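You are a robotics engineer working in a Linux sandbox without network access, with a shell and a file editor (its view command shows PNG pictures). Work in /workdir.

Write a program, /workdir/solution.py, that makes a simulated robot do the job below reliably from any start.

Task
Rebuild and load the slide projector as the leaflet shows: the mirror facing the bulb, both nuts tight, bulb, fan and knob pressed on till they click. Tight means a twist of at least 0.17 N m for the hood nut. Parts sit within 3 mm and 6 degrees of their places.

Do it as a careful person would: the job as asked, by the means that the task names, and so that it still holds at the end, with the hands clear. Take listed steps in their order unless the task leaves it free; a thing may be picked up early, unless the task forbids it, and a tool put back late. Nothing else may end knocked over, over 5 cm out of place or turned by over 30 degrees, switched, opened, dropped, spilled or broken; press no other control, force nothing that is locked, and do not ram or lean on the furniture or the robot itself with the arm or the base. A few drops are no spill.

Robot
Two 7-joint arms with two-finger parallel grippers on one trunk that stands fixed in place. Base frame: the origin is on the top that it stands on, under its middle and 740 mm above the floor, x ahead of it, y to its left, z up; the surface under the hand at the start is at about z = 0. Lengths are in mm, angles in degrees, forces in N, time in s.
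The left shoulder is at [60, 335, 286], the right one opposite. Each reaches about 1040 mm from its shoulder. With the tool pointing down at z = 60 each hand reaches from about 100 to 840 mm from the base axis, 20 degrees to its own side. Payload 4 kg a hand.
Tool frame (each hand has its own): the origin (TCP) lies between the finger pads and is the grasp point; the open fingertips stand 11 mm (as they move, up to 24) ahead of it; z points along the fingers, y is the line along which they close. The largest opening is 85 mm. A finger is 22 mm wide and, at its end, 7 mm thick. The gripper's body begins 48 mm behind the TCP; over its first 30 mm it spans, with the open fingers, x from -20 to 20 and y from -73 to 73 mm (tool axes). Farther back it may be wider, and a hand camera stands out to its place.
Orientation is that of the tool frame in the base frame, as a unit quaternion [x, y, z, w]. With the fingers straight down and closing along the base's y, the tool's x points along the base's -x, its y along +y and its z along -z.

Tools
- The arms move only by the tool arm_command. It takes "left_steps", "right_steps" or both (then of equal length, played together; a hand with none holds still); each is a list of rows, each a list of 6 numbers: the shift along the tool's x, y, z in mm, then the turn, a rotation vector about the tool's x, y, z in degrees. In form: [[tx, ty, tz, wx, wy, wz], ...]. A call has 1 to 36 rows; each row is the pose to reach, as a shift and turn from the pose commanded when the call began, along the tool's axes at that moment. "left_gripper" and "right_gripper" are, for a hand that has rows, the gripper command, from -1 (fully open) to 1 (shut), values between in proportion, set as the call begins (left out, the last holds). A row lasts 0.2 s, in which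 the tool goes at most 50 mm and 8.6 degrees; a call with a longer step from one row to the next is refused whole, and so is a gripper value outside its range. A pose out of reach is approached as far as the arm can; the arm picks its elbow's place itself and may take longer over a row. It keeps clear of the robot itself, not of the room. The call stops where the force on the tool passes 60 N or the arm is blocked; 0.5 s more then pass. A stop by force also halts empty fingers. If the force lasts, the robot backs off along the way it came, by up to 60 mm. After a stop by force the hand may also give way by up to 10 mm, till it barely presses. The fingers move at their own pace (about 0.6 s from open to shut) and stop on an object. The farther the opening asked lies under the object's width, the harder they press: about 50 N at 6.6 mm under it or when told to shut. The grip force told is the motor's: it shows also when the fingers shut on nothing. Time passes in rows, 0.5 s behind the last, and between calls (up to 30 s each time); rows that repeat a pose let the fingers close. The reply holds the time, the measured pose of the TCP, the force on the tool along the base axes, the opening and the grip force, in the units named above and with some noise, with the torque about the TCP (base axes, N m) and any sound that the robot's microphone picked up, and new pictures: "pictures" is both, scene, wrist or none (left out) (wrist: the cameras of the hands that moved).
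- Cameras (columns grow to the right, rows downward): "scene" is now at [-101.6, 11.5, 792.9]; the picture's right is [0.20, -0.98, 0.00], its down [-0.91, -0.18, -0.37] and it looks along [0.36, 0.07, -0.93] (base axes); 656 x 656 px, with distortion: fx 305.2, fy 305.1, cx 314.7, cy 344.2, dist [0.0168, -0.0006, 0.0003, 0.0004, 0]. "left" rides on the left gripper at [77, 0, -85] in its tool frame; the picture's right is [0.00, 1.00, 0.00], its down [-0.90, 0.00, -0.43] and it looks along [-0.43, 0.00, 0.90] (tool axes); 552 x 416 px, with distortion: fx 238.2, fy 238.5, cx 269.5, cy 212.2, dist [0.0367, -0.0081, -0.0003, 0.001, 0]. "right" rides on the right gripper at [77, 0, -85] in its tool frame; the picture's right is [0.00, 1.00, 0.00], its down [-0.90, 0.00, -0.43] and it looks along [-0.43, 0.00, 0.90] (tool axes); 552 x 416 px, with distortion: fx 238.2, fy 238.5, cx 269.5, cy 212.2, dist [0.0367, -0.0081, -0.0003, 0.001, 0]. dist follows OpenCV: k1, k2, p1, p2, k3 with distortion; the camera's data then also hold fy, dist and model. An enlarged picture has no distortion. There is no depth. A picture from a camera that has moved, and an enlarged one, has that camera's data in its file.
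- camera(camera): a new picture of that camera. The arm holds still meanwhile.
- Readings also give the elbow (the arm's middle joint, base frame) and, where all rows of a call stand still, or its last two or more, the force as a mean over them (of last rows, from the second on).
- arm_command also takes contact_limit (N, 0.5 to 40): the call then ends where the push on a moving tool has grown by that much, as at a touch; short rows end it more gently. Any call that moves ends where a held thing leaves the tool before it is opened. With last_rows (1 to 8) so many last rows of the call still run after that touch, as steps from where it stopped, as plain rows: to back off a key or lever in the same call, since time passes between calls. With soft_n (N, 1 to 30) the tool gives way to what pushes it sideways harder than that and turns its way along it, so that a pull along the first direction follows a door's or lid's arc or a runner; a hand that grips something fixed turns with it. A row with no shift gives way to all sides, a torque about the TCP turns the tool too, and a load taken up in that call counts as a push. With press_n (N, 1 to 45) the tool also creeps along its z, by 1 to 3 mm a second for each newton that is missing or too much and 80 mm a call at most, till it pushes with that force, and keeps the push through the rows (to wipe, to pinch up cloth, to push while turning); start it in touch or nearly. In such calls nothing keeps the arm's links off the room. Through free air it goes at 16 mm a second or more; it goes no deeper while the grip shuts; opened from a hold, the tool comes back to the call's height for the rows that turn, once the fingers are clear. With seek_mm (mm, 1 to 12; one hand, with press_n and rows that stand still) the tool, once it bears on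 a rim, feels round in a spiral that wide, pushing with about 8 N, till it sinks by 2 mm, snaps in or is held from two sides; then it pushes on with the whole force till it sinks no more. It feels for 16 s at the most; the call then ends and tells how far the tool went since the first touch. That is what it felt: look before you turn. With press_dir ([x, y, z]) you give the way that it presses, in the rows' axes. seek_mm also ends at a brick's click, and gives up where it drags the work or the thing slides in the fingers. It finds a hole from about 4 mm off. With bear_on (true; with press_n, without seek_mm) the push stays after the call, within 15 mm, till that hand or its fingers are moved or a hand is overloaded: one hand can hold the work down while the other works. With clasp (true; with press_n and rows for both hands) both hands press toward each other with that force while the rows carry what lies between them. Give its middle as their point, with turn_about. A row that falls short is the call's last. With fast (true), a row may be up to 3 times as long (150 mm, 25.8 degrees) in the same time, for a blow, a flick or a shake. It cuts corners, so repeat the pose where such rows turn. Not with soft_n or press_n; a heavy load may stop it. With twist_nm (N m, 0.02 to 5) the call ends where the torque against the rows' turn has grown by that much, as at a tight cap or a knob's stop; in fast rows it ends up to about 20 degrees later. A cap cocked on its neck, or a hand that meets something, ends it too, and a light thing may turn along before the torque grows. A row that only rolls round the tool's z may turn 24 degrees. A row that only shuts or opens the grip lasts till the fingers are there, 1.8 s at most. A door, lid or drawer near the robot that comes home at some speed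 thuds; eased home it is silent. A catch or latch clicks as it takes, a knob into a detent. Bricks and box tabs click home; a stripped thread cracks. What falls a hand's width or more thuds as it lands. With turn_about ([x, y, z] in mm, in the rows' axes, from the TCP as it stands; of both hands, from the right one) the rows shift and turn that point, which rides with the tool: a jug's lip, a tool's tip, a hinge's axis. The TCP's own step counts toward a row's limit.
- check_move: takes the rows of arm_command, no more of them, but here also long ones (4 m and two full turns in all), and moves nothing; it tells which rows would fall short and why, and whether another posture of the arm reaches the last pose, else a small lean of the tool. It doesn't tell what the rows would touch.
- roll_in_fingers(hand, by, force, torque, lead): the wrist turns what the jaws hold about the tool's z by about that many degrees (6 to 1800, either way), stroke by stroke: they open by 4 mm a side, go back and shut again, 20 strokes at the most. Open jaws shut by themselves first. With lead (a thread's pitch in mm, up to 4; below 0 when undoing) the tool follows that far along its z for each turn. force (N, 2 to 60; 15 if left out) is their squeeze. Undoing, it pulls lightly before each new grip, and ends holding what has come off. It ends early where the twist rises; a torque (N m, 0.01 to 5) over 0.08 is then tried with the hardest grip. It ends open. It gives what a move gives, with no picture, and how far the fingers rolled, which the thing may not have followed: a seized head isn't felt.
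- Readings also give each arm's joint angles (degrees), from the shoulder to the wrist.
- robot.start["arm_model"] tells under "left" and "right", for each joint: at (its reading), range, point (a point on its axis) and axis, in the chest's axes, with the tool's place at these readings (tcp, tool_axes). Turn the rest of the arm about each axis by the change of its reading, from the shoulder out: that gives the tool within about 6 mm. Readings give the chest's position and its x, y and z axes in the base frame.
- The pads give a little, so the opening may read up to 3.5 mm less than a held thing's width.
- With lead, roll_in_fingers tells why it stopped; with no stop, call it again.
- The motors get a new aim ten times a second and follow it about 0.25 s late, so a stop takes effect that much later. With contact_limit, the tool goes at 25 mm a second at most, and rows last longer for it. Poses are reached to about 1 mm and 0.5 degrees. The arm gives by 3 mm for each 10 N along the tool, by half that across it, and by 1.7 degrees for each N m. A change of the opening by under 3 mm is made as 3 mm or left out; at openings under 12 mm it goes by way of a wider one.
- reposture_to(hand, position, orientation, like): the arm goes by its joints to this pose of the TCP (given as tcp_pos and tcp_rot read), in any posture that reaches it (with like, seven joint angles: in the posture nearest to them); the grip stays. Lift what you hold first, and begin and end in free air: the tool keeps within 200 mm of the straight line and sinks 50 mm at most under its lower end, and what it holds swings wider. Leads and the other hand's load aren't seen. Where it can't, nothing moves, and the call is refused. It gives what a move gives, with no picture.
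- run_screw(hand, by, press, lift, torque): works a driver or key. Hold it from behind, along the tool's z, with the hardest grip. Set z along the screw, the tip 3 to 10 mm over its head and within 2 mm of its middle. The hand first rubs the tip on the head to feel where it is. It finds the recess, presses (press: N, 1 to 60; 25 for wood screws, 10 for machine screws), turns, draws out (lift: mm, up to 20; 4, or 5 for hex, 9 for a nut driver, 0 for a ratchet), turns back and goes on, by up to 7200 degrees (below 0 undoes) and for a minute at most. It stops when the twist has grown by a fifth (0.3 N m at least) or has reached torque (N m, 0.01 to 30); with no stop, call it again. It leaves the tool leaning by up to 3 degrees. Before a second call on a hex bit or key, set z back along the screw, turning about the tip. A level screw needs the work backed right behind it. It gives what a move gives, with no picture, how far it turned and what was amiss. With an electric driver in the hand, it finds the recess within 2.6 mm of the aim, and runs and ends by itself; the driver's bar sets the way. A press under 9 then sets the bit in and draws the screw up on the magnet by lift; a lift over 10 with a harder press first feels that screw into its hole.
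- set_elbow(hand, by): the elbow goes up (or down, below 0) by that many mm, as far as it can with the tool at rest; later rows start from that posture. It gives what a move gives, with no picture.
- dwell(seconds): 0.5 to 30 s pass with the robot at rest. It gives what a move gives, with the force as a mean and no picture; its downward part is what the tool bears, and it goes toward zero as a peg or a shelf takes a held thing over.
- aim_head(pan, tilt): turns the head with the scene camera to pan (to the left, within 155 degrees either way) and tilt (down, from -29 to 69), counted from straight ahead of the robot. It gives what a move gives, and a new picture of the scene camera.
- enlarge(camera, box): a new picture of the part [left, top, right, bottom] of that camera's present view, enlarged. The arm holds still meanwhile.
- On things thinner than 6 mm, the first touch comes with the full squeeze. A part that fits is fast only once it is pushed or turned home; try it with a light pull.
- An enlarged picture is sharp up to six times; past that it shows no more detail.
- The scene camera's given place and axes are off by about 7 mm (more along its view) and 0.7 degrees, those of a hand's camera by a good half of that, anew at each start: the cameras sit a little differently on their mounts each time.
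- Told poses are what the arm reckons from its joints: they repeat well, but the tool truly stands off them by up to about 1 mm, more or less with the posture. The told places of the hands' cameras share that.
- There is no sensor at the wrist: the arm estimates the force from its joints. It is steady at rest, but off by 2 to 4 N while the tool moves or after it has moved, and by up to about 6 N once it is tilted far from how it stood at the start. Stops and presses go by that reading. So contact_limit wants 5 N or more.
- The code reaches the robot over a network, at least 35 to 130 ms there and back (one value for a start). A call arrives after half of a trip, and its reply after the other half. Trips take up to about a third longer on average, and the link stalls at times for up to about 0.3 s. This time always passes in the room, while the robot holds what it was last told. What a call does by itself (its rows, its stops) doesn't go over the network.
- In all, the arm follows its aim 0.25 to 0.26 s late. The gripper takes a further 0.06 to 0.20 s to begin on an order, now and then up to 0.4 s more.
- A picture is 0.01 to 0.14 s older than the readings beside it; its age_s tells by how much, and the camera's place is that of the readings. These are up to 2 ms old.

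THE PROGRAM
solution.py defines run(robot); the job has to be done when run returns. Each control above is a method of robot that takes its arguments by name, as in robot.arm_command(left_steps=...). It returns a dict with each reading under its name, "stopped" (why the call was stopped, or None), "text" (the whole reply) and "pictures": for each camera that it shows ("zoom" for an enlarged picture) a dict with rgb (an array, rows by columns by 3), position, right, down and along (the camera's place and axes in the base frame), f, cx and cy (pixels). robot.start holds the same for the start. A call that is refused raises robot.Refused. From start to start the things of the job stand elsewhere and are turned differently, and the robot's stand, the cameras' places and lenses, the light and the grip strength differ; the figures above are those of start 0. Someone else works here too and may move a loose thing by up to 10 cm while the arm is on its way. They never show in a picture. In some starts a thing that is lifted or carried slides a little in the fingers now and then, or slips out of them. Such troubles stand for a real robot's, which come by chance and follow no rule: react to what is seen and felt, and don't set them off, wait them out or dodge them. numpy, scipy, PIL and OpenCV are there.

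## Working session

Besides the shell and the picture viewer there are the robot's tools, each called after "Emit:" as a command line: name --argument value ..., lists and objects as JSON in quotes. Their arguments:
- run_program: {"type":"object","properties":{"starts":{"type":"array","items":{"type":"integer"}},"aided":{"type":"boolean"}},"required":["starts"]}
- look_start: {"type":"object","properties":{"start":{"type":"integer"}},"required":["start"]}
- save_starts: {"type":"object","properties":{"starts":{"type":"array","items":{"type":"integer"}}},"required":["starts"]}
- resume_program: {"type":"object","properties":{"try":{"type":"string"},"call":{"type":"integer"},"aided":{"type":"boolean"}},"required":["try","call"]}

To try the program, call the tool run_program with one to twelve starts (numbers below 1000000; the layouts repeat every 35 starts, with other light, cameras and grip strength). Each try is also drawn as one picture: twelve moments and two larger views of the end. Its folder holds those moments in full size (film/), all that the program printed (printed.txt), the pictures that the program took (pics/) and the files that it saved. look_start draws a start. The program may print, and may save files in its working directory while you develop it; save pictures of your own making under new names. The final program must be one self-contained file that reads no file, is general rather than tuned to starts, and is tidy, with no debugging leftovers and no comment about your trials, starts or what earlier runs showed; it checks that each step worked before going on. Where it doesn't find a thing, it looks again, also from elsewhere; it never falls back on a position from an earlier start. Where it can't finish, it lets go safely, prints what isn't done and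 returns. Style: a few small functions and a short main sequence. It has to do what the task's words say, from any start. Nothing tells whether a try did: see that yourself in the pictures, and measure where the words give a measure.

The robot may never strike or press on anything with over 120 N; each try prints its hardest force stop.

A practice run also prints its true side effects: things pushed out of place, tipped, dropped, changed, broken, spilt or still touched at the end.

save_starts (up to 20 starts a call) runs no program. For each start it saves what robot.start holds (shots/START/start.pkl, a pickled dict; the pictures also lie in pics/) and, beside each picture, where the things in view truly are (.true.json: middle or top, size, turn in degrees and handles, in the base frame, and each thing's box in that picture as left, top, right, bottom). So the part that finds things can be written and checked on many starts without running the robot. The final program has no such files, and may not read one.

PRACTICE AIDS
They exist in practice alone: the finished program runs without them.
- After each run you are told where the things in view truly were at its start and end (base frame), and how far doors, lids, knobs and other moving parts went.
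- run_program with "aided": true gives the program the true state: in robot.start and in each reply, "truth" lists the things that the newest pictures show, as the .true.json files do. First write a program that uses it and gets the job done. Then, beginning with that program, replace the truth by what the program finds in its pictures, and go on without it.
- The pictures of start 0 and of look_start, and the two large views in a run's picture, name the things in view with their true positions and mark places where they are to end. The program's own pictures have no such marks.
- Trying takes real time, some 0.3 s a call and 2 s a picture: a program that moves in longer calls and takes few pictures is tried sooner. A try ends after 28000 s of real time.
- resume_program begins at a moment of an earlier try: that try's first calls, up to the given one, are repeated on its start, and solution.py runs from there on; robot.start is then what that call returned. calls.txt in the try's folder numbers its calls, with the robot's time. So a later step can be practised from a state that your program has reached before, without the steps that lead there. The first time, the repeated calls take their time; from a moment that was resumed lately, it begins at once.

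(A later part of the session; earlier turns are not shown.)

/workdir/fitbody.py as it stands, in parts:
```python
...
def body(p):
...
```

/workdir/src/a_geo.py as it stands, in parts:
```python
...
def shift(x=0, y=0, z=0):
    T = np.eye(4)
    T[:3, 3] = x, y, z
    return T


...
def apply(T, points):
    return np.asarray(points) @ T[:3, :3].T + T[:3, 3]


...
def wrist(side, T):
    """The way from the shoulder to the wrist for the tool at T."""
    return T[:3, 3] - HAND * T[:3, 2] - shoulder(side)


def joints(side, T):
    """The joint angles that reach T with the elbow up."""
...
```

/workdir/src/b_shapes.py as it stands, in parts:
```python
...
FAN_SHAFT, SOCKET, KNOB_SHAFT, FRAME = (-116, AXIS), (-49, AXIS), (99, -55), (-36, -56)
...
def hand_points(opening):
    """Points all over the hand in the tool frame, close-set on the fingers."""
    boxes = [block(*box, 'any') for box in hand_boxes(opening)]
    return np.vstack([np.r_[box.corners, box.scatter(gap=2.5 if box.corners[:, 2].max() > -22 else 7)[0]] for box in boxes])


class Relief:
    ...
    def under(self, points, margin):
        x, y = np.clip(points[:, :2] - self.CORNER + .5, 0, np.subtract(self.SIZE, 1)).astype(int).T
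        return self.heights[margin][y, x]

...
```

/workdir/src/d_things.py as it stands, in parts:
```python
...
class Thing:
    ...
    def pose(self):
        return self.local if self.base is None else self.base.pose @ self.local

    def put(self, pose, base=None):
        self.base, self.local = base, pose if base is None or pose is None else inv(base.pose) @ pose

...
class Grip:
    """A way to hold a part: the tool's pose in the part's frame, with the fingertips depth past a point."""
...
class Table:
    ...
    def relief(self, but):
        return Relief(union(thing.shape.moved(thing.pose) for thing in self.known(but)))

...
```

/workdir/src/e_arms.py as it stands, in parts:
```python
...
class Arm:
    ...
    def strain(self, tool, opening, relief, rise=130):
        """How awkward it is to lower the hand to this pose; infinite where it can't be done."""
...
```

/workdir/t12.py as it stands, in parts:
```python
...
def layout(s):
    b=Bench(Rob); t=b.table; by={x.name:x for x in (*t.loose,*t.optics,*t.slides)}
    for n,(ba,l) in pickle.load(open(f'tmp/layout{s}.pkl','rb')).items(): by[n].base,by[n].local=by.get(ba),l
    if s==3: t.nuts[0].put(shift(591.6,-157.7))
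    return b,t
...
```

```bash
cd /workdir && cat src/f_job.py src/z_dev.py x1.py 2>/dev/null || (ls src; cat src/x1.py)
```

```text
# ---------------------------------------------------------------- looking, taking and placing

class Bench:
    """The two arms at work on the table."""

    def __init__(self, robot):
        self.arms, self.table = (Arm(robot, 'left', 1), Arm(robot, 'right', -1)), Table()

    def go(self, arm, goal, **options):
        """Swing one arm to goal, with the other one out of its way."""
        relief = self.table.relief(self.arms)
        for other in self.arms:
            if other is not arm and other.off(other.rest) > 20:
                other.swing(other.rest, relief, [])
        load = [apply(thing.local, np.r_[thing.shape.corners, thing.shape.scatter(600)[0]])
                for thing in self.table.known() if thing.base is arm]
        arm.swing(goal, relief, load, **options)

    def survey(self):
        """Pictures of the whole table from both hands."""
        pictures = []
        for arm in self.arms:
            own = []
            for x, y, yaw in ((380, 450, 90), (380, 30, 90), (330, 200, 0)):
                tool = down(180 + yaw * arm.side, 9)
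                self.go(arm, at([x, y * arm.side, 500] - apply(tool, CAMERA[:3, 3]), tool), opening=85)
                own += [arm.enlarge([left, 0, left + 331, 250]) for left in (0, 221)]
            arm.mat = mat_tone(own)
            pictures += own
        return pictures

    def view(self, arm, point, distance, turned, tilts):
        """A reachable pose from which the camera sees point above the fingers, or None."""
        way = point - shoulder(arm.side)
        relief = self.table.relief(self.arms)
        for tilt in tilts:
            tool = down(np.degrees(np.arctan2(way[1], way[0])) + 180 + turned, tilt)
            tool = at(point - apply(tool @ CAMERA, [0, -.34 * distance, .94 * distance]), tool)
            if tool[0, 3] < 500 and arm.strain(tool, 85, relief, 0) < np.inf:
                return tool

    def calibrate(self, arm):
        """Find how the camera sits on its hand, from views all round the projector's body."""
        body, pictures = self.table.body, []
        for turned, distance, tilts in ((-100, 400, (10, -10, 25)), (-100, 250, (-10, 10, 25)), (0, 330, (25, 10, -10)),
                                        (0, 250, (0, 15, -15)), (100, 250, (10, -10, 25)), (100, 400, (-10, 10, 25))):
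            tool = self.view(arm, apply(body.pose, [0, 0, 50]), distance, turned, tilts)
            if tool is not None:
                self.go(arm, tool)
                pictures.append(arm.enlarge([104, 0, 435, 250]))
        share, arm.eye, pose = max((fit_camera(body.pose @ flip, pictures) for flip in EITHER_WAY), key=lambda fit: fit[0])
        log('calibrate', arm.name, len(pictures), share, untwist(inv(CAMERA) @ arm.eye), pose)  #dev
        if share < .4 or len(pictures) < 3:
            raise Trouble('the projector is not clearly seen')
        body.put(pose)

    def get_ready(self):
        """Calibrate the cameras and find all things."""
        table = self.table
        for arm in self.arms:
            arm.reposture(arm.rest)
        pictures = self.survey()
        table.measure_mat(pictures)
        table.body.put(table.find(table.body, pictures, table.low, table.high)[1])
        for arm in self.arms[::-1]:
            self.calibrate(arm)
        missing = table.take_stock(pictures, table.loose[1:])
        if missing:
            raise Trouble('not found: ' + ', '.join(thing.name for thing in missing))

    def plan(self, part, goal):
        """The arm and the grip that take a part to goal with the least strain, and the spins of the part at both ends."""
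        relief, plans = self.table.relief([part]), []
        for arm, grip in itertools.product(self.arms, part.grips):
            strains = np.array([[arm.strain(pose @ spin @ grip.tool, grip.width + 10, relief) for spin in part.spins]
                                for pose in (part.pose, shift(z=grip.drop) @ goal)])
            plans.append((grip.cost + strains.min(1).sum(), arm, grip, *(part.spins[i] for i in strains.argmin(1))))
        best = min(plans, key=lambda plan: plan[0])
        log('plan', part.name, best[0], best[1].name, part.grips.index(best[2]))  #dev
        if best[0] == np.inf:
            raise Trouble(f'the {part.name} is out of reach')
        return best[1:]

    def refit(self, thing, picture, spread, reaches):
        """Correct the pose of a thing by a picture. Gives the match's merit."""
        self.table.expect([picture], [thing])
        shape = self.table.figure(thing)
        merit, pose = judge(shape, thing.pose, [picture], spread, reaches)
        log('refit', thing.name, merit, pose[:3, 3] - thing.pose[:3, 3], untwist(pose @ inv(thing.pose))[3:], picture=picture, shape=shape, pose=pose)  #dev
        thing.put(pose, thing.base)
        return merit

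    def refit_body(self, picture):
        body = self.table.body
        picture.expect([thing.shape.moved(thing.pose) for thing in self.table.known() if thing is not body])
        pose = at([*body.pose[:2, 3], 0], body.pose)
        x, covariance, share = align(FITTINGS, [picture], lambda x, picture: picture.view @ pose @ twist([*x[:3], 0, 0, x[3]]),
                                     [1.5, 1.5, .6, .4], (3, 2, 1.5, 1, .8))
        body.put(pose @ twist([*x[:3], 0, 0, x[3]]))
        log('body', '', share, x, np.sqrt(np.diag(covariance)), picture=picture, shape=FITTINGS, pose=body.pose)  #dev
        return share

    def take(self, part, goal):
        """Pick up a part so that it can be brought to goal. Gives the arm, the grip and the part's spin at the goal."""
        arm, grip, spin, goal_spin = self.plan(part, goal)
        self.go(arm, part.pose @ spin @ grip.tool @ shift(z=-HOVER), opening=grip.width + 14)
        root = part.base or part
        picture = arm.look(apply(root.pose, self.table.figure(root).corners))
        self.refit(root, picture, [4, 4, .5, .1, .1, 6], (6, 4, 3, 2, 1.5, 1))
        if part is self.table.hood:
            self.table.expect([picture], [])
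            ways = np.array([part.pose @ flip for flip in EITHER_WAY])
            rating = likeness(HOOD_HOLES, ways, [picture], 100)
            log('holes', rating)  #dev
            if rating[1] > rating[0]:
                part.put(ways[1])
                return self.take(part, goal)
        tool = part.pose @ spin @ grip.tool
        self.go(arm, shift(z=25) @ tool)
        if arm.move(tool, step=5, contact_limit=8):
            raise Trouble(f'the fingers met something beside the {part.name}')
        arm.grip(0)
        if not -4.5 < arm.opening - grip.width < 2:
            raise Trouble(f'the {part.name} is not in the fingers')
        held = inv(arm.pose) @ part.pose @ spin
        part.base, part.local = arm, shift(y=-(held @ grip.tool)[1, 3]) @ held
        arm.reach(shift(z=30) @ arm.pose, step=10)
        return arm, grip, goal_spin

    def sight(self, arm, part, base):
        """See how the part sits in the fingers and where base stands."""
        picture = arm.enlarge([117, 105, 422, 335])
        self.table.expect([picture], [part])
        local, shape = part.local, part.edges
        x, covariance, share = align(shape, [picture], lambda x, picture: picture.view @ arm.pose @ twist(x) @ local,
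                                     [3, .5, 3, 1, 5, 1], (4, 3, 2, 1.5, 1, .7))
        part.local = twist(x) @ local
        log('held', part.name, share, x, np.sqrt(np.diag(covariance)), picture=picture, shape=shape, pose=part.pose)  #dev
        if base is self.table.body:
            self.refit_body(picture)
        else:
            self.refit(base, picture, [2, 2, .6, .1, .1, 1], (3, 2, 1.5, 1, .7))

    def bring(self, arm, part, base, place):
        """Bring the held part to a place in the frame of base, by sight."""
        self.go(arm, shift(z=35) @ base.pose @ place @ inv(part.local))
        for height in (10, 0):
            self.sight(arm, part, base)
            arm.reach(shift(z=height) @ base.pose @ place @ inv(part.local), step=5, contact_limit=8)

    def let_go(self, arm, part, base, seat):
        arm.grip(arm.opening + 10)
        part.put(base.pose @ seat, base)
        arm.reach(shift(z=30) @ arm.pose, step=8)

    def inspect(self, arm, part):
        self.go(arm, shift(z=40) @ arm.pose, opening=arm.opening)
        picture = arm.enlarge([117, 80, 422, 310])
        self.refit_body(picture)
        pose = part.pose
        self.refit(part, picture, [1, 1, 4, 3, 3, 3], (4, 3, 2, 1.5, 1, .7))
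        part.put(pose, part.base)


def fit_camera(pose, pictures):
    """The share of edges found, the camera's pose on its hand and the body's pose that explain pictures of the body."""
    eye = CAMERA
    for shape, reaches in ((BASE + FITTINGS, (20, 14, 10, 7, 5, 3)), (FITTINGS, (3, 2, 1.5, 1.2, 1.2))):
        x, _, share = align(shape, pictures, lambda x, picture: inv(picture.tool @ eye @ twist(x[:6])) @ pose @ twist([*x[6:9], 0, 0, x[9]]),
                            [3, 3, 10, .5, .5, .5, 10, 10, 1, 3], reaches)
        eye, pose = eye @ twist(x[:6]), pose @ twist([*x[6:9], 0, 0, x[9]])
    return share, eye, pose


# ---------------------------------------------------------------- dev harness
import pickle, time, traceback, os, re
np.set_printoptions(suppress=True, precision=2, linewidth=200)
_LOG = open('log.txt', 'w')
_N = {'calls': 0, 'pics': 0}


def _fmt(a):
    if isinstance(a, np.ndarray) and a.shape == (4, 4): return str(untwist(a).round(1))
    if isinstance(a, (float, np.floating)): return f'{a:.2f}'
    return str(a)


def log(*a, picture=None, shape=None, pose=None):
    tag = ''
    if picture is not None:
        _N['pics'] += 1
        os.makedirs('dbg', exist_ok=True)
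        name = f"dbg/{_N['pics']:03d}_{a[0]}_{str(a[1]).replace(' ', '_')}.jpg"
        im = cv2.resize(picture.raw[..., ::-1], None, fx=1.5, fy=1.5, interpolation=cv2.INTER_CUBIC)
        if shape is not None:
            pts, _ = outline(picture, shape, picture.view @ pose)
            for q in (picture.pixels(apply(picture.view @ pose, pts)) + .5) * 1.5 - .5:
                cv2.circle(im, (int(q[0] * 16), int(q[1] * 16)), 12, (255, 0, 255), -1, cv2.LINE_AA, 4)
            pickle.dump(dict(data=picture.data, tool=picture.tool, eye=picture.arm.eye, mat=picture.arm.mat, opening=picture.opening, pose=pose, state=_state(_N['bench'])), open(name[:-4] + '.pkl', 'wb'))
        cv2.imwrite(name, im)
        tag = f"[{_N['pics']}]"
    print(*map(_fmt, a), tag, file=_LOG, flush=True)


_init = Picture.__init__
def _init2(self, data, arm):
    _init(self, data, arm); self.raw = data['rgb']; self.data = data; self.opening = arm.opening
Picture.__init__ = _init2


class Spy:
    def __init__(self, robot, calls=0):
        self.robot, self.start, self.Refused = robot, robot.start, robot.Refused
        _N['calls'] = calls

    def __getattr__(self, name):
        def call(**k):
            _N['calls'] += 1
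            r = getattr(self.robot, name)(**k)
            if name != 'enlarge':
                h = k.get('hand') or ('left' if 'left_steps' in k else 'right')
                opts = {a: b for a, b in k.items() if not a.endswith('steps') and a not in ('hand', 'position', 'orientation', 'like')}
                rows = k.get(h + '_steps')
                extra = [l for l in r['text'].split('\n') if not re.match(r'(t|left_[\w ]+|right_[\w ]+|chest \w+|head pan, tilt):', l) and 'joints allow' not in l]
                print(f"   #{_N['calls']} t={r.get('t')} {name} {h} {len(rows) if rows else ''} {np.round(rows[-1], 1) if rows else ''} {opts or ''} -> {r.get(h + '_tcp_pos')} F{r.get(h + '_force')} o{r.get(h + '_opening')} q{np.round(r.get(h + '_joint angles', [])).astype(int)} {extra or ''}", file=_LOG, flush=True)
            return r
        return call


def _things(table):
    return [*table.loose, *table.optics, *table.slides]


def _state(bench):
    t = bench.table
    return dict(things={x.name: (getattr(x.base, 'name', None), x.local) for x in _things(t)}, low=getattr(t, 'low', None), high=getattr(t, 'high', None),
                arms={a.name: (a.eye, a.mat, a.pose) for a in bench.arms}, calls=_N['calls'])


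def checkpoint(bench, label):
    pickle.dump(_state(bench), open(f'state_{label}.pkl', 'wb'))
    log('==== checkpoint', label, 'call', _N['calls'], 'cpu', time.process_time())


def restore(bench, state):
    t = bench.table
    by = {x.name: x for x in (*_things(t), *bench.arms)}
    for name, (base, local) in state['things'].items():
        by[name].base, by[name].local = by.get(base), local
    for a in bench.arms:
        a.eye, a.mat = state['arms'][a.name][:2]
    t.low, t.high = state['low'], state['high']
    t.mat = union(patch(25, 25, 'mat').moved(shift(*corner + [25, 25, -1])) for corner in grid(t.low - 10, t.high - 20, 50).reshape(-1, 3))
    _N['calls'] = state['calls']
RESUME = None
def run(robot):
    bench = _N['bench'] = Bench(Spy(robot)); t = bench.table
    body = t.body
    steps = [(t.fan, body, shift(*FAN_SHAFT, 44), 11, 'press'), (t.bulb, body, shift(*SOCKET, 40), 8, 'press')]
    steps += [(p, body, shift(x, AXIS, 65), 18, 'set') for p, x in zip(t.optics, OPTIC_SLOTS)]
    steps += [(t.hood, body, shift(-53.5, AXIS, 40), 16, 'set')]
    steps += [(p, body, shift(*s, 102), 13, 'nut') for p, s in zip(t.nuts, STUDS)]
    steps += [(t.knob, body, shift(*KNOB_SHAFT, 44), 11, 'press'), (t.lens, body, shift(100.2, AXIS, 65), 44, 'lens'), (t.magazine, body, shift(*FRAME, 40), 8, 'set')]
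    steps += [(p, t.magazine, shift(x, 0, 31), 20, 'set') for p, x in zip(t.slides, SLIDE_SLOTS)]
    try:
        if RESUME:
            restore(bench, pickle.load(open(RESUME, 'rb')))
        else:
            bench.get_ready()
            checkpoint(bench, 'ready')
        for part, base, seat, depth, kind in steps:
            if part.rides(body): continue
            arm, grip, spin = bench.take(part, base.pose @ seat)
            seat = seat @ spin
            out = np.array([1, 0, 0] if kind == 'lens' else [0, 0, 1])
            gap = lambda: (inv(base.pose) @ part.pose)[:3, 3] - seat[:3, 3]
            bench.bring(arm, part, base, shift(*out * (depth + 4)) @ seat)
            log('gap', gap())
            arm.move(base.pose @ shift(*out * (grip.drop - 2 if grip.drop else -8 if kind == 'press' else -2)) @ seat @ inv(part.local), step=2, contact_limit=6)
            log('gap', gap())
            way = (inv(arm.pose) @ base.pose)[:3, :3] @ -out
            if kind == 'press':
                for n in (15, 30, 44):
                    arm.rows([np.zeros(6)] * 7, press_n=n, press_dir=way.tolist())
                    log('gap', gap())
                    if 'heard' in arm.reply['text']: break
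                arm.rows([np.zeros(6)] * 8, press_n=2, press_dir=way.tolist())
            if kind == 'nut':
                for _ in range(4):
                    arm.call('roll_in_fingers', by=1800, force=15, torque=.22, lead=1)
                    log('gap', gap())
                    if 'twist' in arm.reply['text']: break
            bench.let_go(arm, part, base, seat)
            bench.inspect(arm, part)
            checkpoint(bench, part.name.replace(' ', '_'))
    except Exception:
        log(traceback.format_exc())
```

View /workdir/start0/pics/000_scene.png

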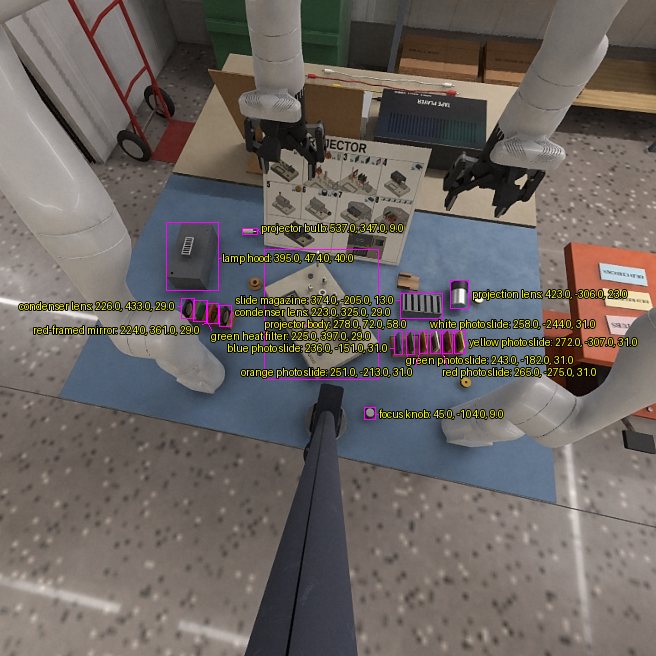

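```bash
cd /workdir && cat t12.py t13.py devv.py ed.py lg mont.py mkstates.py; ls runs; ls runs/013_start2 runs/015_start2
```

```text
from devv import *
exec(open('src/f_job.py').read())
def log(*a,**k):
    if a[0]=='plan': R.append(f'{a[1][:8]}:{a[2]:.1f}{a[3][0]}{a[4]}')
class Rob: start={f'{h}_{k}':v for h in('left','right') for k,v in dict(tcp_pos=[0,0,0],tcp_rot=[0,0,0,1],force=[0,0,0],opening=85).items()}|{'left_joint angles':[0]*7,'right_joint angles':[0]*7}
def layout(s):
    b=Bench(Rob); t=b.table; by={x.name:x for x in (*t.loose,*t.optics,*t.slides)}
    for n,(ba,l) in pickle.load(open(f'tmp/layout{s}.pkl','rb')).items(): by[n].base,by[n].local=by.get(ba),l
    if s==3: t.nuts[0].put(shift(591.6,-157.7))
    return b,t
def steps(t):
    body=t.body
    S=[(t.fan, body, shift(*FAN_SHAFT, 44)), (t.bulb, body, shift(*SOCKET, 40))]
    S+=[(p, body, shift(x, AXIS, 65)) for p, x in zip(t.optics, OPTIC_SLOTS)]+[(t.hood, body, shift(-53.5, AXIS, 40))]
    S+=[(p, body, shift(*s, 102)) for p, s in zip(t.nuts, STUDS)]+[(t.knob, body, shift(*KNOB_SHAFT, 44)), (t.lens, body, shift(100.2, AXIS, 65)), (t.magazine, body, shift(*FRAME, 40))]
    return S+[(p, t.magazine, shift(x, 0, 31)) for p, x in zip(t.slides, SLIDE_SLOTS)]
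if __name__=='__main__':
  for s in map(int,sys.argv[1:]):
    b,t=layout(s); R=[]
    for part,base,seat in steps(t):
        try: b.plan(part,base.pose@seat)
        except Trouble: pass
        part.put(base.pose@seat,base)
    print(s,*R)
from t12 import *
import t12; t12.R=[]
for s,name in ((2,'bulb'),(4,'bulb'),(10,'magazine')):
    b,t=layout(s)
    for part,base,seat in steps(t):
        if part.name==name: break
        part.put(base.pose@seat,base)
    rel=t.relief([part]); print(s,name,part.pose[:3,3])
    for arm in b.arms:
      for g in part.grips[:2]:
        for lab,pose in (('pick',part.pose),('put',shift(z=g.drop)@base.pose@seat)):
            rows=[]
            for sp in part.spins:
                T=pose@sp@g.tool; q=joints(arm.side,T); c=rel.clearance(apply(T,hand_points(int(g.width+10))),1)
                if c>-3: rows.append((round(float(c),1),int(norm(wrist(arm.side,T))),*q[5:].astype(int).tolist(),round(float(arm.strain(T,g.width+10,rel)),1)))
            print(arm.name,part.grips.index(g),lab,rows[::max(1,len(rows)//6)])
import pickle,sys,time,glob
sys.path.insert(0,'/workdir')
np=__import__('numpy'); np.set_printoptions(suppress=True,precision=2,linewidth=200)
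for f in sorted(glob.glob('/workdir/src/[a-e]_*.py')): exec(compile(open(f).read(),f,'exec'))
from mont import mont
CAMERA = shift(77, 0, -85) @ turn(y=-25.55) @ turn(z=90)
class FakeArm:
    def __init__(s,h): s.hand=h; s.eye=CAMERA.copy(); s.opening=85
def load(s):
    V,tr=pickle.load(open(f'/workdir/runs/01{0 if s<2 else 1}_start{s}/views.pkl','rb'))
    arms={h:FakeArm(h) for h in ('left','right')}; P=[]; truth={}
    for v in V:
        for t in v[5] or []: truth[(t['name'],tuple(t['centre']))]=t
        if v[1]=='scene': continue
        A=arms[v[1]]; A.pose=v[2]; p=Picture(v[4],A); p.name=v[0]; p.raw=v[4]; P.append(p)
    for A in arms.values(): A.mat=mat_tone([p for p in P if p.arm is A and p.name=='survey'])
    for t in tr['start']: truth[(t['name'],tuple(t['centre']))]=t
    return arms,P,list(truth.values())
def draw(p,items,scale=1):
    im=cv2.resize(p.raw['rgb'][...,::-1],None,fx=scale,fy=scale,interpolation=cv2.INTER_CUBIC)
    for shape,T in items:
        if T is None: continue
        pts,_=outline(p,shape,p.view@T)
        for q in (p.pixels(apply(p.view@T,pts))+.5)*scale-.5: cv2.circle(im,(int(q[0]*16),int(q[1]*16)),8,(0,255,0),-1,cv2.LINE_AA,4)
    return im
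def dbg(f):
    d=pickle.load(open(f,'rb')); A=FakeArm('x'); A.eye,A.mat,A.opening,A.pose=d['eye'],d['mat'],d['opening'],d['tool']
    p=Picture(d['data'],A); p.raw=d['data']; W=Table(); st=d['state']
    by={x.name:x for x in (*W.loose,*W.optics,*W.slides)}
    for h,v in st['arms'].items(): by[h]=FakeArm(h); by[h].pose=v[2]
    for n,(b,l) in st['things'].items(): by[n].base,by[n].local=by.get(b),l
    W.low,W.high=st['low'],st['high']; W.mat=union(patch(25, 25, 'mat').moved(shift(*corner + [25, 25, -1])) for corner in grid(W.low - 10, W.high - 20, 50).reshape(-1, 3))
    return p,W,d['pose'],by
def sub(f,*pairs):
    f='/workdir/src/'+f if not f.startswith(('/','x','t')) else f
    s=open(f).read()
    for a,b in zip(pairs[::2],pairs[1::2]):
        assert a in s,(f,a)
        s=s.replace(a,b)
    open(f,'w').write(s)
#!/bin/bash
# lg RUN_startK [from-regex] [v]   (v: with calls)
f=/workdir/runs/$1/log.txt
if [ -n "$3" ]; then sed -n "/${2:-.}/,\$p" $f | sed -e 's/arm_command //; s/the force on the tool changed by as much as was asked; the commanded pose now lies on the row.s line, as far along as the tool got/TOUCH/; s/\([0-9]\.[0-9][0-9]\)[0-9]*/\1/g; s/  */ /g' | cut -c1-${W:-330}
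else sed -n "/${2:-.}/,\$p" $f | grep -v '^   #' | grep -v '^    \|^  File\|^Traceback\|^ $' | sed 's/  */ /g' | cut -c1-200; fi
import sys,cv2,numpy as np
def mont(ims,out,cols=3,scale=1.0,labels=None):
    h=max(i.shape[0] for i in ims); w=max(i.shape[1] for i in ims)
    rows=(len(ims)+cols-1)//cols
    G=np.zeros((rows*h,cols*w,3),np.uint8)
    for k,i in enumerate(ims):
        y,x=k//cols*h,k%cols*w
        G[y:y+i.shape[0],x:x+i.shape[1]]=i
        if labels: cv2.putText(G,str(labels[k]),(x+4,y+18),0,0.6/scale if scale<1 else 0.6,(0,255,255),1 if scale>=1 else 2)
    if scale!=1: G=cv2.resize(G,None,fx=scale,fy=scale,interpolation=cv2.INTER_AREA if scale<1 else cv2.INTER_CUBIC)
    cv2.imwrite(out,G)
if __name__=='__main__':
    out,cols,scale=sys.argv[1],int(sys.argv[2]),float(sys.argv[3])
    fs=sys.argv[4:]
    mont([cv2.imread(f) for f in fs],out,cols,scale,[f.split('/')[-1][:-4] for f in fs])
from devv import *
import devv
cal=pickle.load(open('calib.pkl','rb'))
devv.log=lambda *a,**k: 0
for s in map(int,sys.argv[1:]):
    arms,P,truth=load(s); P=[p for p in P if p.name=='survey']
    for h in arms: arms[h].eye=cal[s,h][0]
    W=Table(); W.measure_mat(P); miss=W.take_stock(P,W.loose)
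    g=[t for t in truth if t['name']=='lamp hood'][0]
    if abs(untwist(turn(z=-g['yaw'])@W.hood.pose)[5])>90: W.hood.put(W.hood.pose@turn(z=180))
    print(s,[m.name for m in miss],[(t['name'],t['centre']) for t in truth if 'nut' in t['name']])
    pickle.dump({x.name:(getattr(x.base,'name',None),x.local) for x in (*W.loose,*W.optics,*W.slides)},open(f'tmp/layout{s}.pkl','wb'))
002_start1
003_start0
004_start4
005_start4
006_start4
007_start4
008_start4
009_start4
010_start0
010_start1
011_start10
011_start11
011_start2
011_start3
011_start4
011_start5
011_start6
011_start7
011_start8
011_start9
012_start0
012_start2
012_start4
013_start2
013_start4
013_start5
014_start2
015_start2
015_start4
015_start5
runs/013_start2:
calls.txt
dbg
film
film.png
log.txt
pics
printed.txt
solution.py
state_ready.pkl

runs/015_start2:
calls.txt
dbg
film
film.png
log.txt
pics
printed.txt
solution.py
state_fan.pkl
state_ready.pkl
```

```bash
cd /workdir && cat > t14.py <<'E'
from t12 import *
import t12; t12.R=[]
b,t=layout(2); part=t.bulb; rel=t.relief([part])
print(part.pose)
for g in part.grips:
    best=[]
    for sp in part.spins:
        T=part.pose@sp@g.tool; P=hand_points(28); Q=apply(T,P); c=Q[:,2]-rel.under(Q,1)
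        best.append((c.min(),P[c.argmin()],Q[c.argmin()],T[:3,2],T[:3,0]))
    print(max(best,key=lambda b:b[0]))
E
OMP_NUM_THREADS=1 python3 t14.py
```

```text
[[  0.     1.     0.07 458.74]
 [  0.     0.07  -1.   196.65]
 [ -1.     0.    -0.     9.  ]
 [  0.     0.     0.     1.  ]]
(np.float64(-56.42413625926234), array([ 20.  ,  54.47, -32.85]), array([430.87, 105.44,  58.49]), array([-0.4 ,  0.68, -0.61]), array([-0.3 , -0.73, -0.61]))
(np.float64(-59.85325398043929), array([-20.  , -50.73, -30.3 ]), array([433.07, 107.4 ,  55.06]), array([-0.4 ,  0.68, -0.61]), array([0.3 , 0.73, 0.61]))
(np.float64(-70.26426462304099), array([ 18.  ,  43.41, -30.28]), array([435.66, 105.38,  44.65]), array([-0.34,  0.8 , -0.5 ]), array([-0.37, -0.6 , -0.71]))
(np.float64(-70.15485004666114), array([-18.  , -44.17, -29.74]), array([434.82, 105.77,  44.76]), array([-0.34,  0.8 , -0.5 ]), array([0.37, 0.6 , 0.71]))
(np.float64(-45.52603102673129), array([ 20.  , -66.43, -60.05]), array([551.63, 103.74,  25.12]), array([-0.45,  0.54, -0.71]), array([-0.23, -0.84, -0.5 ]))
(np.float64(-47.68780100384616), array([-19.9 ,  66.67, -81.75]), array([561.61,  92.06,  40.44]), array([-0.45,  0.54, -0.71]), array([0.23, 0.84, 0.5 ]))
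```

```bash
cd /workdir && cat > t14.py <<'E'
from t12 import *
import t12; t12.R=[]
for s in range(12):
  b,t=layout(s); part=t.bulb; t.fan.put(t.body.pose@shift(*FAN_SHAFT,44),t.body); rel=t.relief([part])
  print(s,part.pose[:3,3],part.pose[:3,2], t.body.pose[:2,3], t.leaflet.pose[:2,3])
  for tilt in (-35,-45,-55,-65,-80,45):
    g=Grip((0,0,30),18,.5,0,tilt)
    sp=[sp for sp in part.spins if (part.pose@sp@g.tool)[2,2]<0 and abs((part.pose@sp@g.tool)[2,1])<.01][0]
    T=part.pose@sp@g.tool; P=hand_points(28); Q=apply(T,P); c=Q[:,2]-rel.under(Q,1)
    print('   ',tilt,round(c.min(),1),P[c.argmin()].round(),[(a.name[0],int(norm(wrist(a.side,T))),*joints(a.side,T)[5:].astype(int).tolist(),round(float(a.strain(T,28,rel)),1)) for a in b.arms])
E
OMP_NUM_THREADS=1 python3 t14.py
```

```text
0 [543.16 323.52   9.02] [-0.14  0.99  0.  ] [277.81  71.05] [503.76  76.99]
    -35 -28.4 [-46.  46. -85.] [('l', 532, 70, 152, inf), ('r', 1057, 127, -136, inf)]
    -45 -8.7 [-46.  46. -85.] [('l', 512, 61, 147, inf), ('r', 1023, 121, -138, inf)]
    -55 2.5 [-11. -21.  24.] [('l', 496, 52, 140, 3.9), ('r', 986, 115, -139, inf)]
    -65 4.2 [-11. -21.  24.] [('l', 485, 44, 129, 2.6), ('r', 946, 108, -140, inf)]
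    -80 -12.0 [ 98. -18. -80.] [('l', 479, 37, 104, inf), ('r', 882, 98, -138, inf)]
    45 -8.7 [ 46. -46. -85.] [('l', 512, 61, -32, inf), ('r', 1023, 121, 41, inf)]
1 [149.11 287.93   8.97] [ 0.92  0.39 -0.  ] [204.07  37.04] [499.78  45.17]
    -35 -35.8 [-18. -23. -14.] [('l', 384, 58, 179, inf), ('r', 831, 122, 130, inf)]
    -45 -28.4 [-18. -28. -15.] [('l', 340, 48, 179, inf), ('r', 800, 117, 131, inf)]
    -55 -17.7 [-18. -28. -20.] [('l', 295, 36, 179, inf), ('r', 767, 111, 130, inf)]
    -65 -9.0 [-20. -67. -23.] [('l', 248, 24, -179, inf), ('r', 732, 103, 131, inf)]
    -80 4.4 [-20. -61. -28.] [('l', 177, 4, -127, inf), ('r', 680, 74, 130, 11.6)]
    45 -28.0 [ 18.  28. -16.] [('l', 340, 48, 0, inf), ('r', 800, 117, -48, inf)]
2 [458.74 196.65   9.  ] [ 0.07 -1.   -0.  ] [348.02 -25.56] [525.1  -48.25]
    -35 -88.9 [-20. -31. -35.] [('l', 614, 90, -154, inf), ('r', 486, 48, 154, inf)]
    -45 -74.9 [-20. -36. -40.] [('l', 582, 79, -153, inf), ('r', 497, 38, 138, inf)]
    -55 -54.4 [-20. -30. -53.] [('l', 548, 68, -150, inf), ('r', 518, 31, 113, inf)]
    -65 -22.7 [-20. -33. -78.] [('l', 514, 57, -146, inf), ('r', 547, 32, 83, inf)]
    -80 2.3 [-46. -35. -95.] [('l', 466, 40, -133, 6.9), ('r', 603, 47, 52, 4.3)]
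    45 -71.5 [ 20.  30. -45.] [('l', 582, 79, 26, inf), ('r', 497, 38, -41, inf)]
3 [431.84 205.23   8.97] [ 0.96  0.26 -0.  ] [229.65 100.15] [524.14  97.17]
    -35 -171.0 [ -45.  -46. -187.] [('l', 671, 107, 163, inf), ('r', 912, 130, 142, inf)]
    -45 -121.1 [ -46.  -38. -211.] [('l', 632, 93, 164, inf), ('r', 876, 123, 144, inf)]
    -55 -54.3 [ -45.  -46. -252.] [('l', 589, 79, 163, inf), ('r', 837, 117, 145, inf)]
    -65 3.3 [-57. -16. -94.] [('l', 543, 65, 162, 9.0), ('r', 794, 110, 145, inf)]
    -80 6.9 [-11. -21.  24.] [('l', 471, 44, 156, 4.6), ('r', 726, 92, 144, inf)]
    45 -162.4 [  80.   43. -162.] [('l', 632, 93, -15, inf), ('r', 876, 123, -35, inf)]
4 [413.33 250.98   9.01] [ 0.9  -0.43  0.  ] [283.83  97.15] [519.69  41.36]
    -35 -156.5 [ -46.   39. -215.] [('l', 667, 108, -174, inf), ('r', 780, 107, 114, inf)]
    -45 -100.7 [ -44.   46. -239.] [('l', 626, 93, -174, inf), ('r', 759, 104, 112, inf)]
    -55 -21.2 [ -43.   46. -293.] [('l', 581, 79, -174, inf), ('r', 739, 100, 110, inf)]
    -65 4.2 [-11. -21.  24.] [('l', 531, 65, -174, inf), ('r', 722, 88, 111, inf)]
    -80 6.9 [-11. -21.  24.] [('l', 452, 42, -172, inf), ('r', 700, 76, 105, 2.6)]
    45 -128.7 [  79.  -45. -160.] [('l', 626, 93, 5, inf), ('r', 759, 104, -67, inf)]
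5 [286.32 201.44   9.  ] [0.95 0.3  0.  ] [248.93  58.28] [526.11  50.35]
    -35 -39.7 [ -40.  -46. -349.] [('l', 524, 80, 169, inf), ('r', 815, 126, 137, inf)]
    -45 1.1 [-11.  21.  24.] [('l', 484, 69, 169, inf), ('r', 781, 120, 138, inf)]
    -55 2.5 [-11.  21.  24.] [('l', 442, 57, 167, inf), ('r', 744, 115, 138, inf)]
    -65 4.2 [-11.  21.  24.] [('l', 398, 45, 164, 5.2), ('r', 704, 92, 142, 5.3)]
    -80 6.9 [-11.  21.  24.] [('l', 332, 26, 156, 4.5), ('r', 644, 68, 139, 3.3)]
    45 1.1 [ 11. -21.  24.] [('l', 484, 69, -10, 0.6), ('r', 781, 120, -41, inf)]
6 [474.19  97.14   9.  ] [-0.75 -0.66 -0.  ] [311.31 -32.38] [519.12 -38.66]
    -35 -76.0 [  4. -63. -23.] [('l', 484, 63, -158, inf), ('r', 310, 65, 178, inf)]
    -45 -70.2 [  4. -63. -23.] [('l', 468, 54, -151, inf), ('r', 337, 42, -179, inf)]
    -55 -71.2 [ -6. -63. -23.] [('l', 457, 45, -142, inf), ('r', 378, 19, -174, inf)]
    -65 -65.5 [-16. -67. -28.] [('l', 453, 38, -127, inf), ('r', 429, 3, -66, inf)]
    -80 -48.1 [-20. -64. -39.] [('l', 459, 33, -96, inf), ('r', 513, 30, -7, inf)]
    45 -73.6 [  1.  62. -23.] [('l', 468, 54, 28, inf), ('r', 337, 42, 0, inf)]
7 [109.4  418.41   9.  ] [0.81 0.59 0.  ] [287.78 185.36] [520.79 157.22]
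    -35 -0.1 [-11.  21.  24.] [('l', 402, 62, -179, inf), ('r', 980, 125, 133, inf)]
    -45 1.1 [-11.  21.  24.] [('l', 359, 51, -179, inf), ('r', 948, 119, 135, inf)]
    -55 2.5 [-11.  21.  24.] [('l', 312, 39, -179, inf), ('r', 912, 114, 135, inf)]
    -65 4.2 [-11.  21.  24.] [('l', 263, 27, -179, inf), ('r', 874, 107, 135, inf)]
    -80 -202.1 [ 98. -18. -80.] [('l', 188, 4, 165, inf), ('r', 815, 98, 133, inf)]
    45 1.1 [ 11. -21.  24.] [('l', 359, 51, 0, 1.5), ('r', 948, 119, -44, inf)]
8 [233.05 571.62   8.99] [-0.28  0.96  0.  ] [376.93 166.09] [508.25 126.46]
    -35 -0.1 [-11. -21.  24.] [('l', 541, 82, 167, inf), ('r', 1203, 134, -151, inf)]
    -45 1.1 [-11. -21.  24.] [('l', 503, 71, 166, inf), ('r', 1166, 127, -153, inf)]
    -55 2.5 [-11. -21.  24.] [('l', 462, 59, 164, 5.1), ('r', 1124, 119, -154, inf)]
    -65 4.2 [-11. -21.  24.] [('l', 420, 47, 161, 4.9), ('r', 1078, 112, -155, inf)]
    -80 6.9 [-11. -21.  24.] [('l', 357, 29, 151, 4.2), ('r', 1003, 99, -154, inf)]
    45 1.1 [11. 21. 24.] [('l', 503, 71, -13, 0.1), ('r', 1166, 127, 26, inf)]
9 [352.24 472.87   9.  ] [-0.76 -0.65  0.  ] [319.29  88.92] [507.59  46.9 ]
    -35 -204.1 [ -46.  -46. -246.] [('l', 120, 102, 82, inf), ('r', 621, 34, -122, inf)]
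    -45 -139.8 [ -46.  -46. -279.] [('l', 104, 103, 117, inf), ('r', 643, 31, -91, inf)]
    -55 -41.4 [ -46.  -46. -350.] [('l', 123, 83, 145, inf), ('r', 676, 39, -61, inf)]
    -65 4.2 [-11.  21.  24.] [('l', 166, 43, 165, inf), ('r', 716, 57, -43, inf)]
    -80 6.9 [-11.  21.  24.] [('l', 244, 5, -161, inf), ('r', 785, 83, -33, inf)]
    45 -134.8 [  43.   46. -282.] [('l', 104, 103, -62, inf), ('r', 643, 31, 88, inf)]
10 [136.4   37.39   9.01] [-0.19 -0.98  0.  ] [330.49  68.59] [521.86  21.06]
    -35 -166.0 [ -46.   16. -312.] [('l', 601, 94, -171, inf), ('r', 115, 160, -171, inf)]
    -45 -14.1 [-57. -18. -80.] [('l', 560, 82, -171, inf), ('r', 122, 120, -177, inf)]
    -55 2.5 [-11.  21.  24.] [('l', 515, 69, -171, inf), ('r', 159, 68, -179, inf)]
    -65 4.2 [-11.  21.  24.] [('l', 467, 55, -169, inf), ('r', 210, 33, -179, inf)]
    -80 6.9 [-11.  21.  24.] [('l', 391, 34, -165, 6.3), ('r', 296, 2, 3, inf)]
    45 -38.7 [ 98.   3. -86.] [('l', 560, 82, 8, inf), ('r', 122, 120, 2, inf)]
11 [293.73 279.06   9.  ] [-0.15 -0.99  0.  ] [248.95  84.88] [523.57  51.26]
    -35 -59.1 [-44.  34. -85.] [('l', 411, 61, -174, inf), ('r', 376, 52, 178, inf)]
    -45 -39.6 [-44.  34. -85.] [('l', 375, 52, -172, inf), ('r', 403, 32, 171, inf)]
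    -55 -21.6 [-44.  34. -85.] [('l', 340, 42, -170, inf), ('r', 443, 13, 146, inf)]
    -65 4.2 [-11.  21.  24.] [('l', 307, 31, -165, 6.7), ('r', 492, 12, 47, inf)]
    -80 6.9 [-11.  21.  24.] [('l', 267, 15, -149, 4.5), ('r', 573, 39, 16, 0.1)]
    45 -78.8 [  98.    4. -113.] [('l', 375, 52, 7, inf), ('r', 403, 32, -8, inf)]
```

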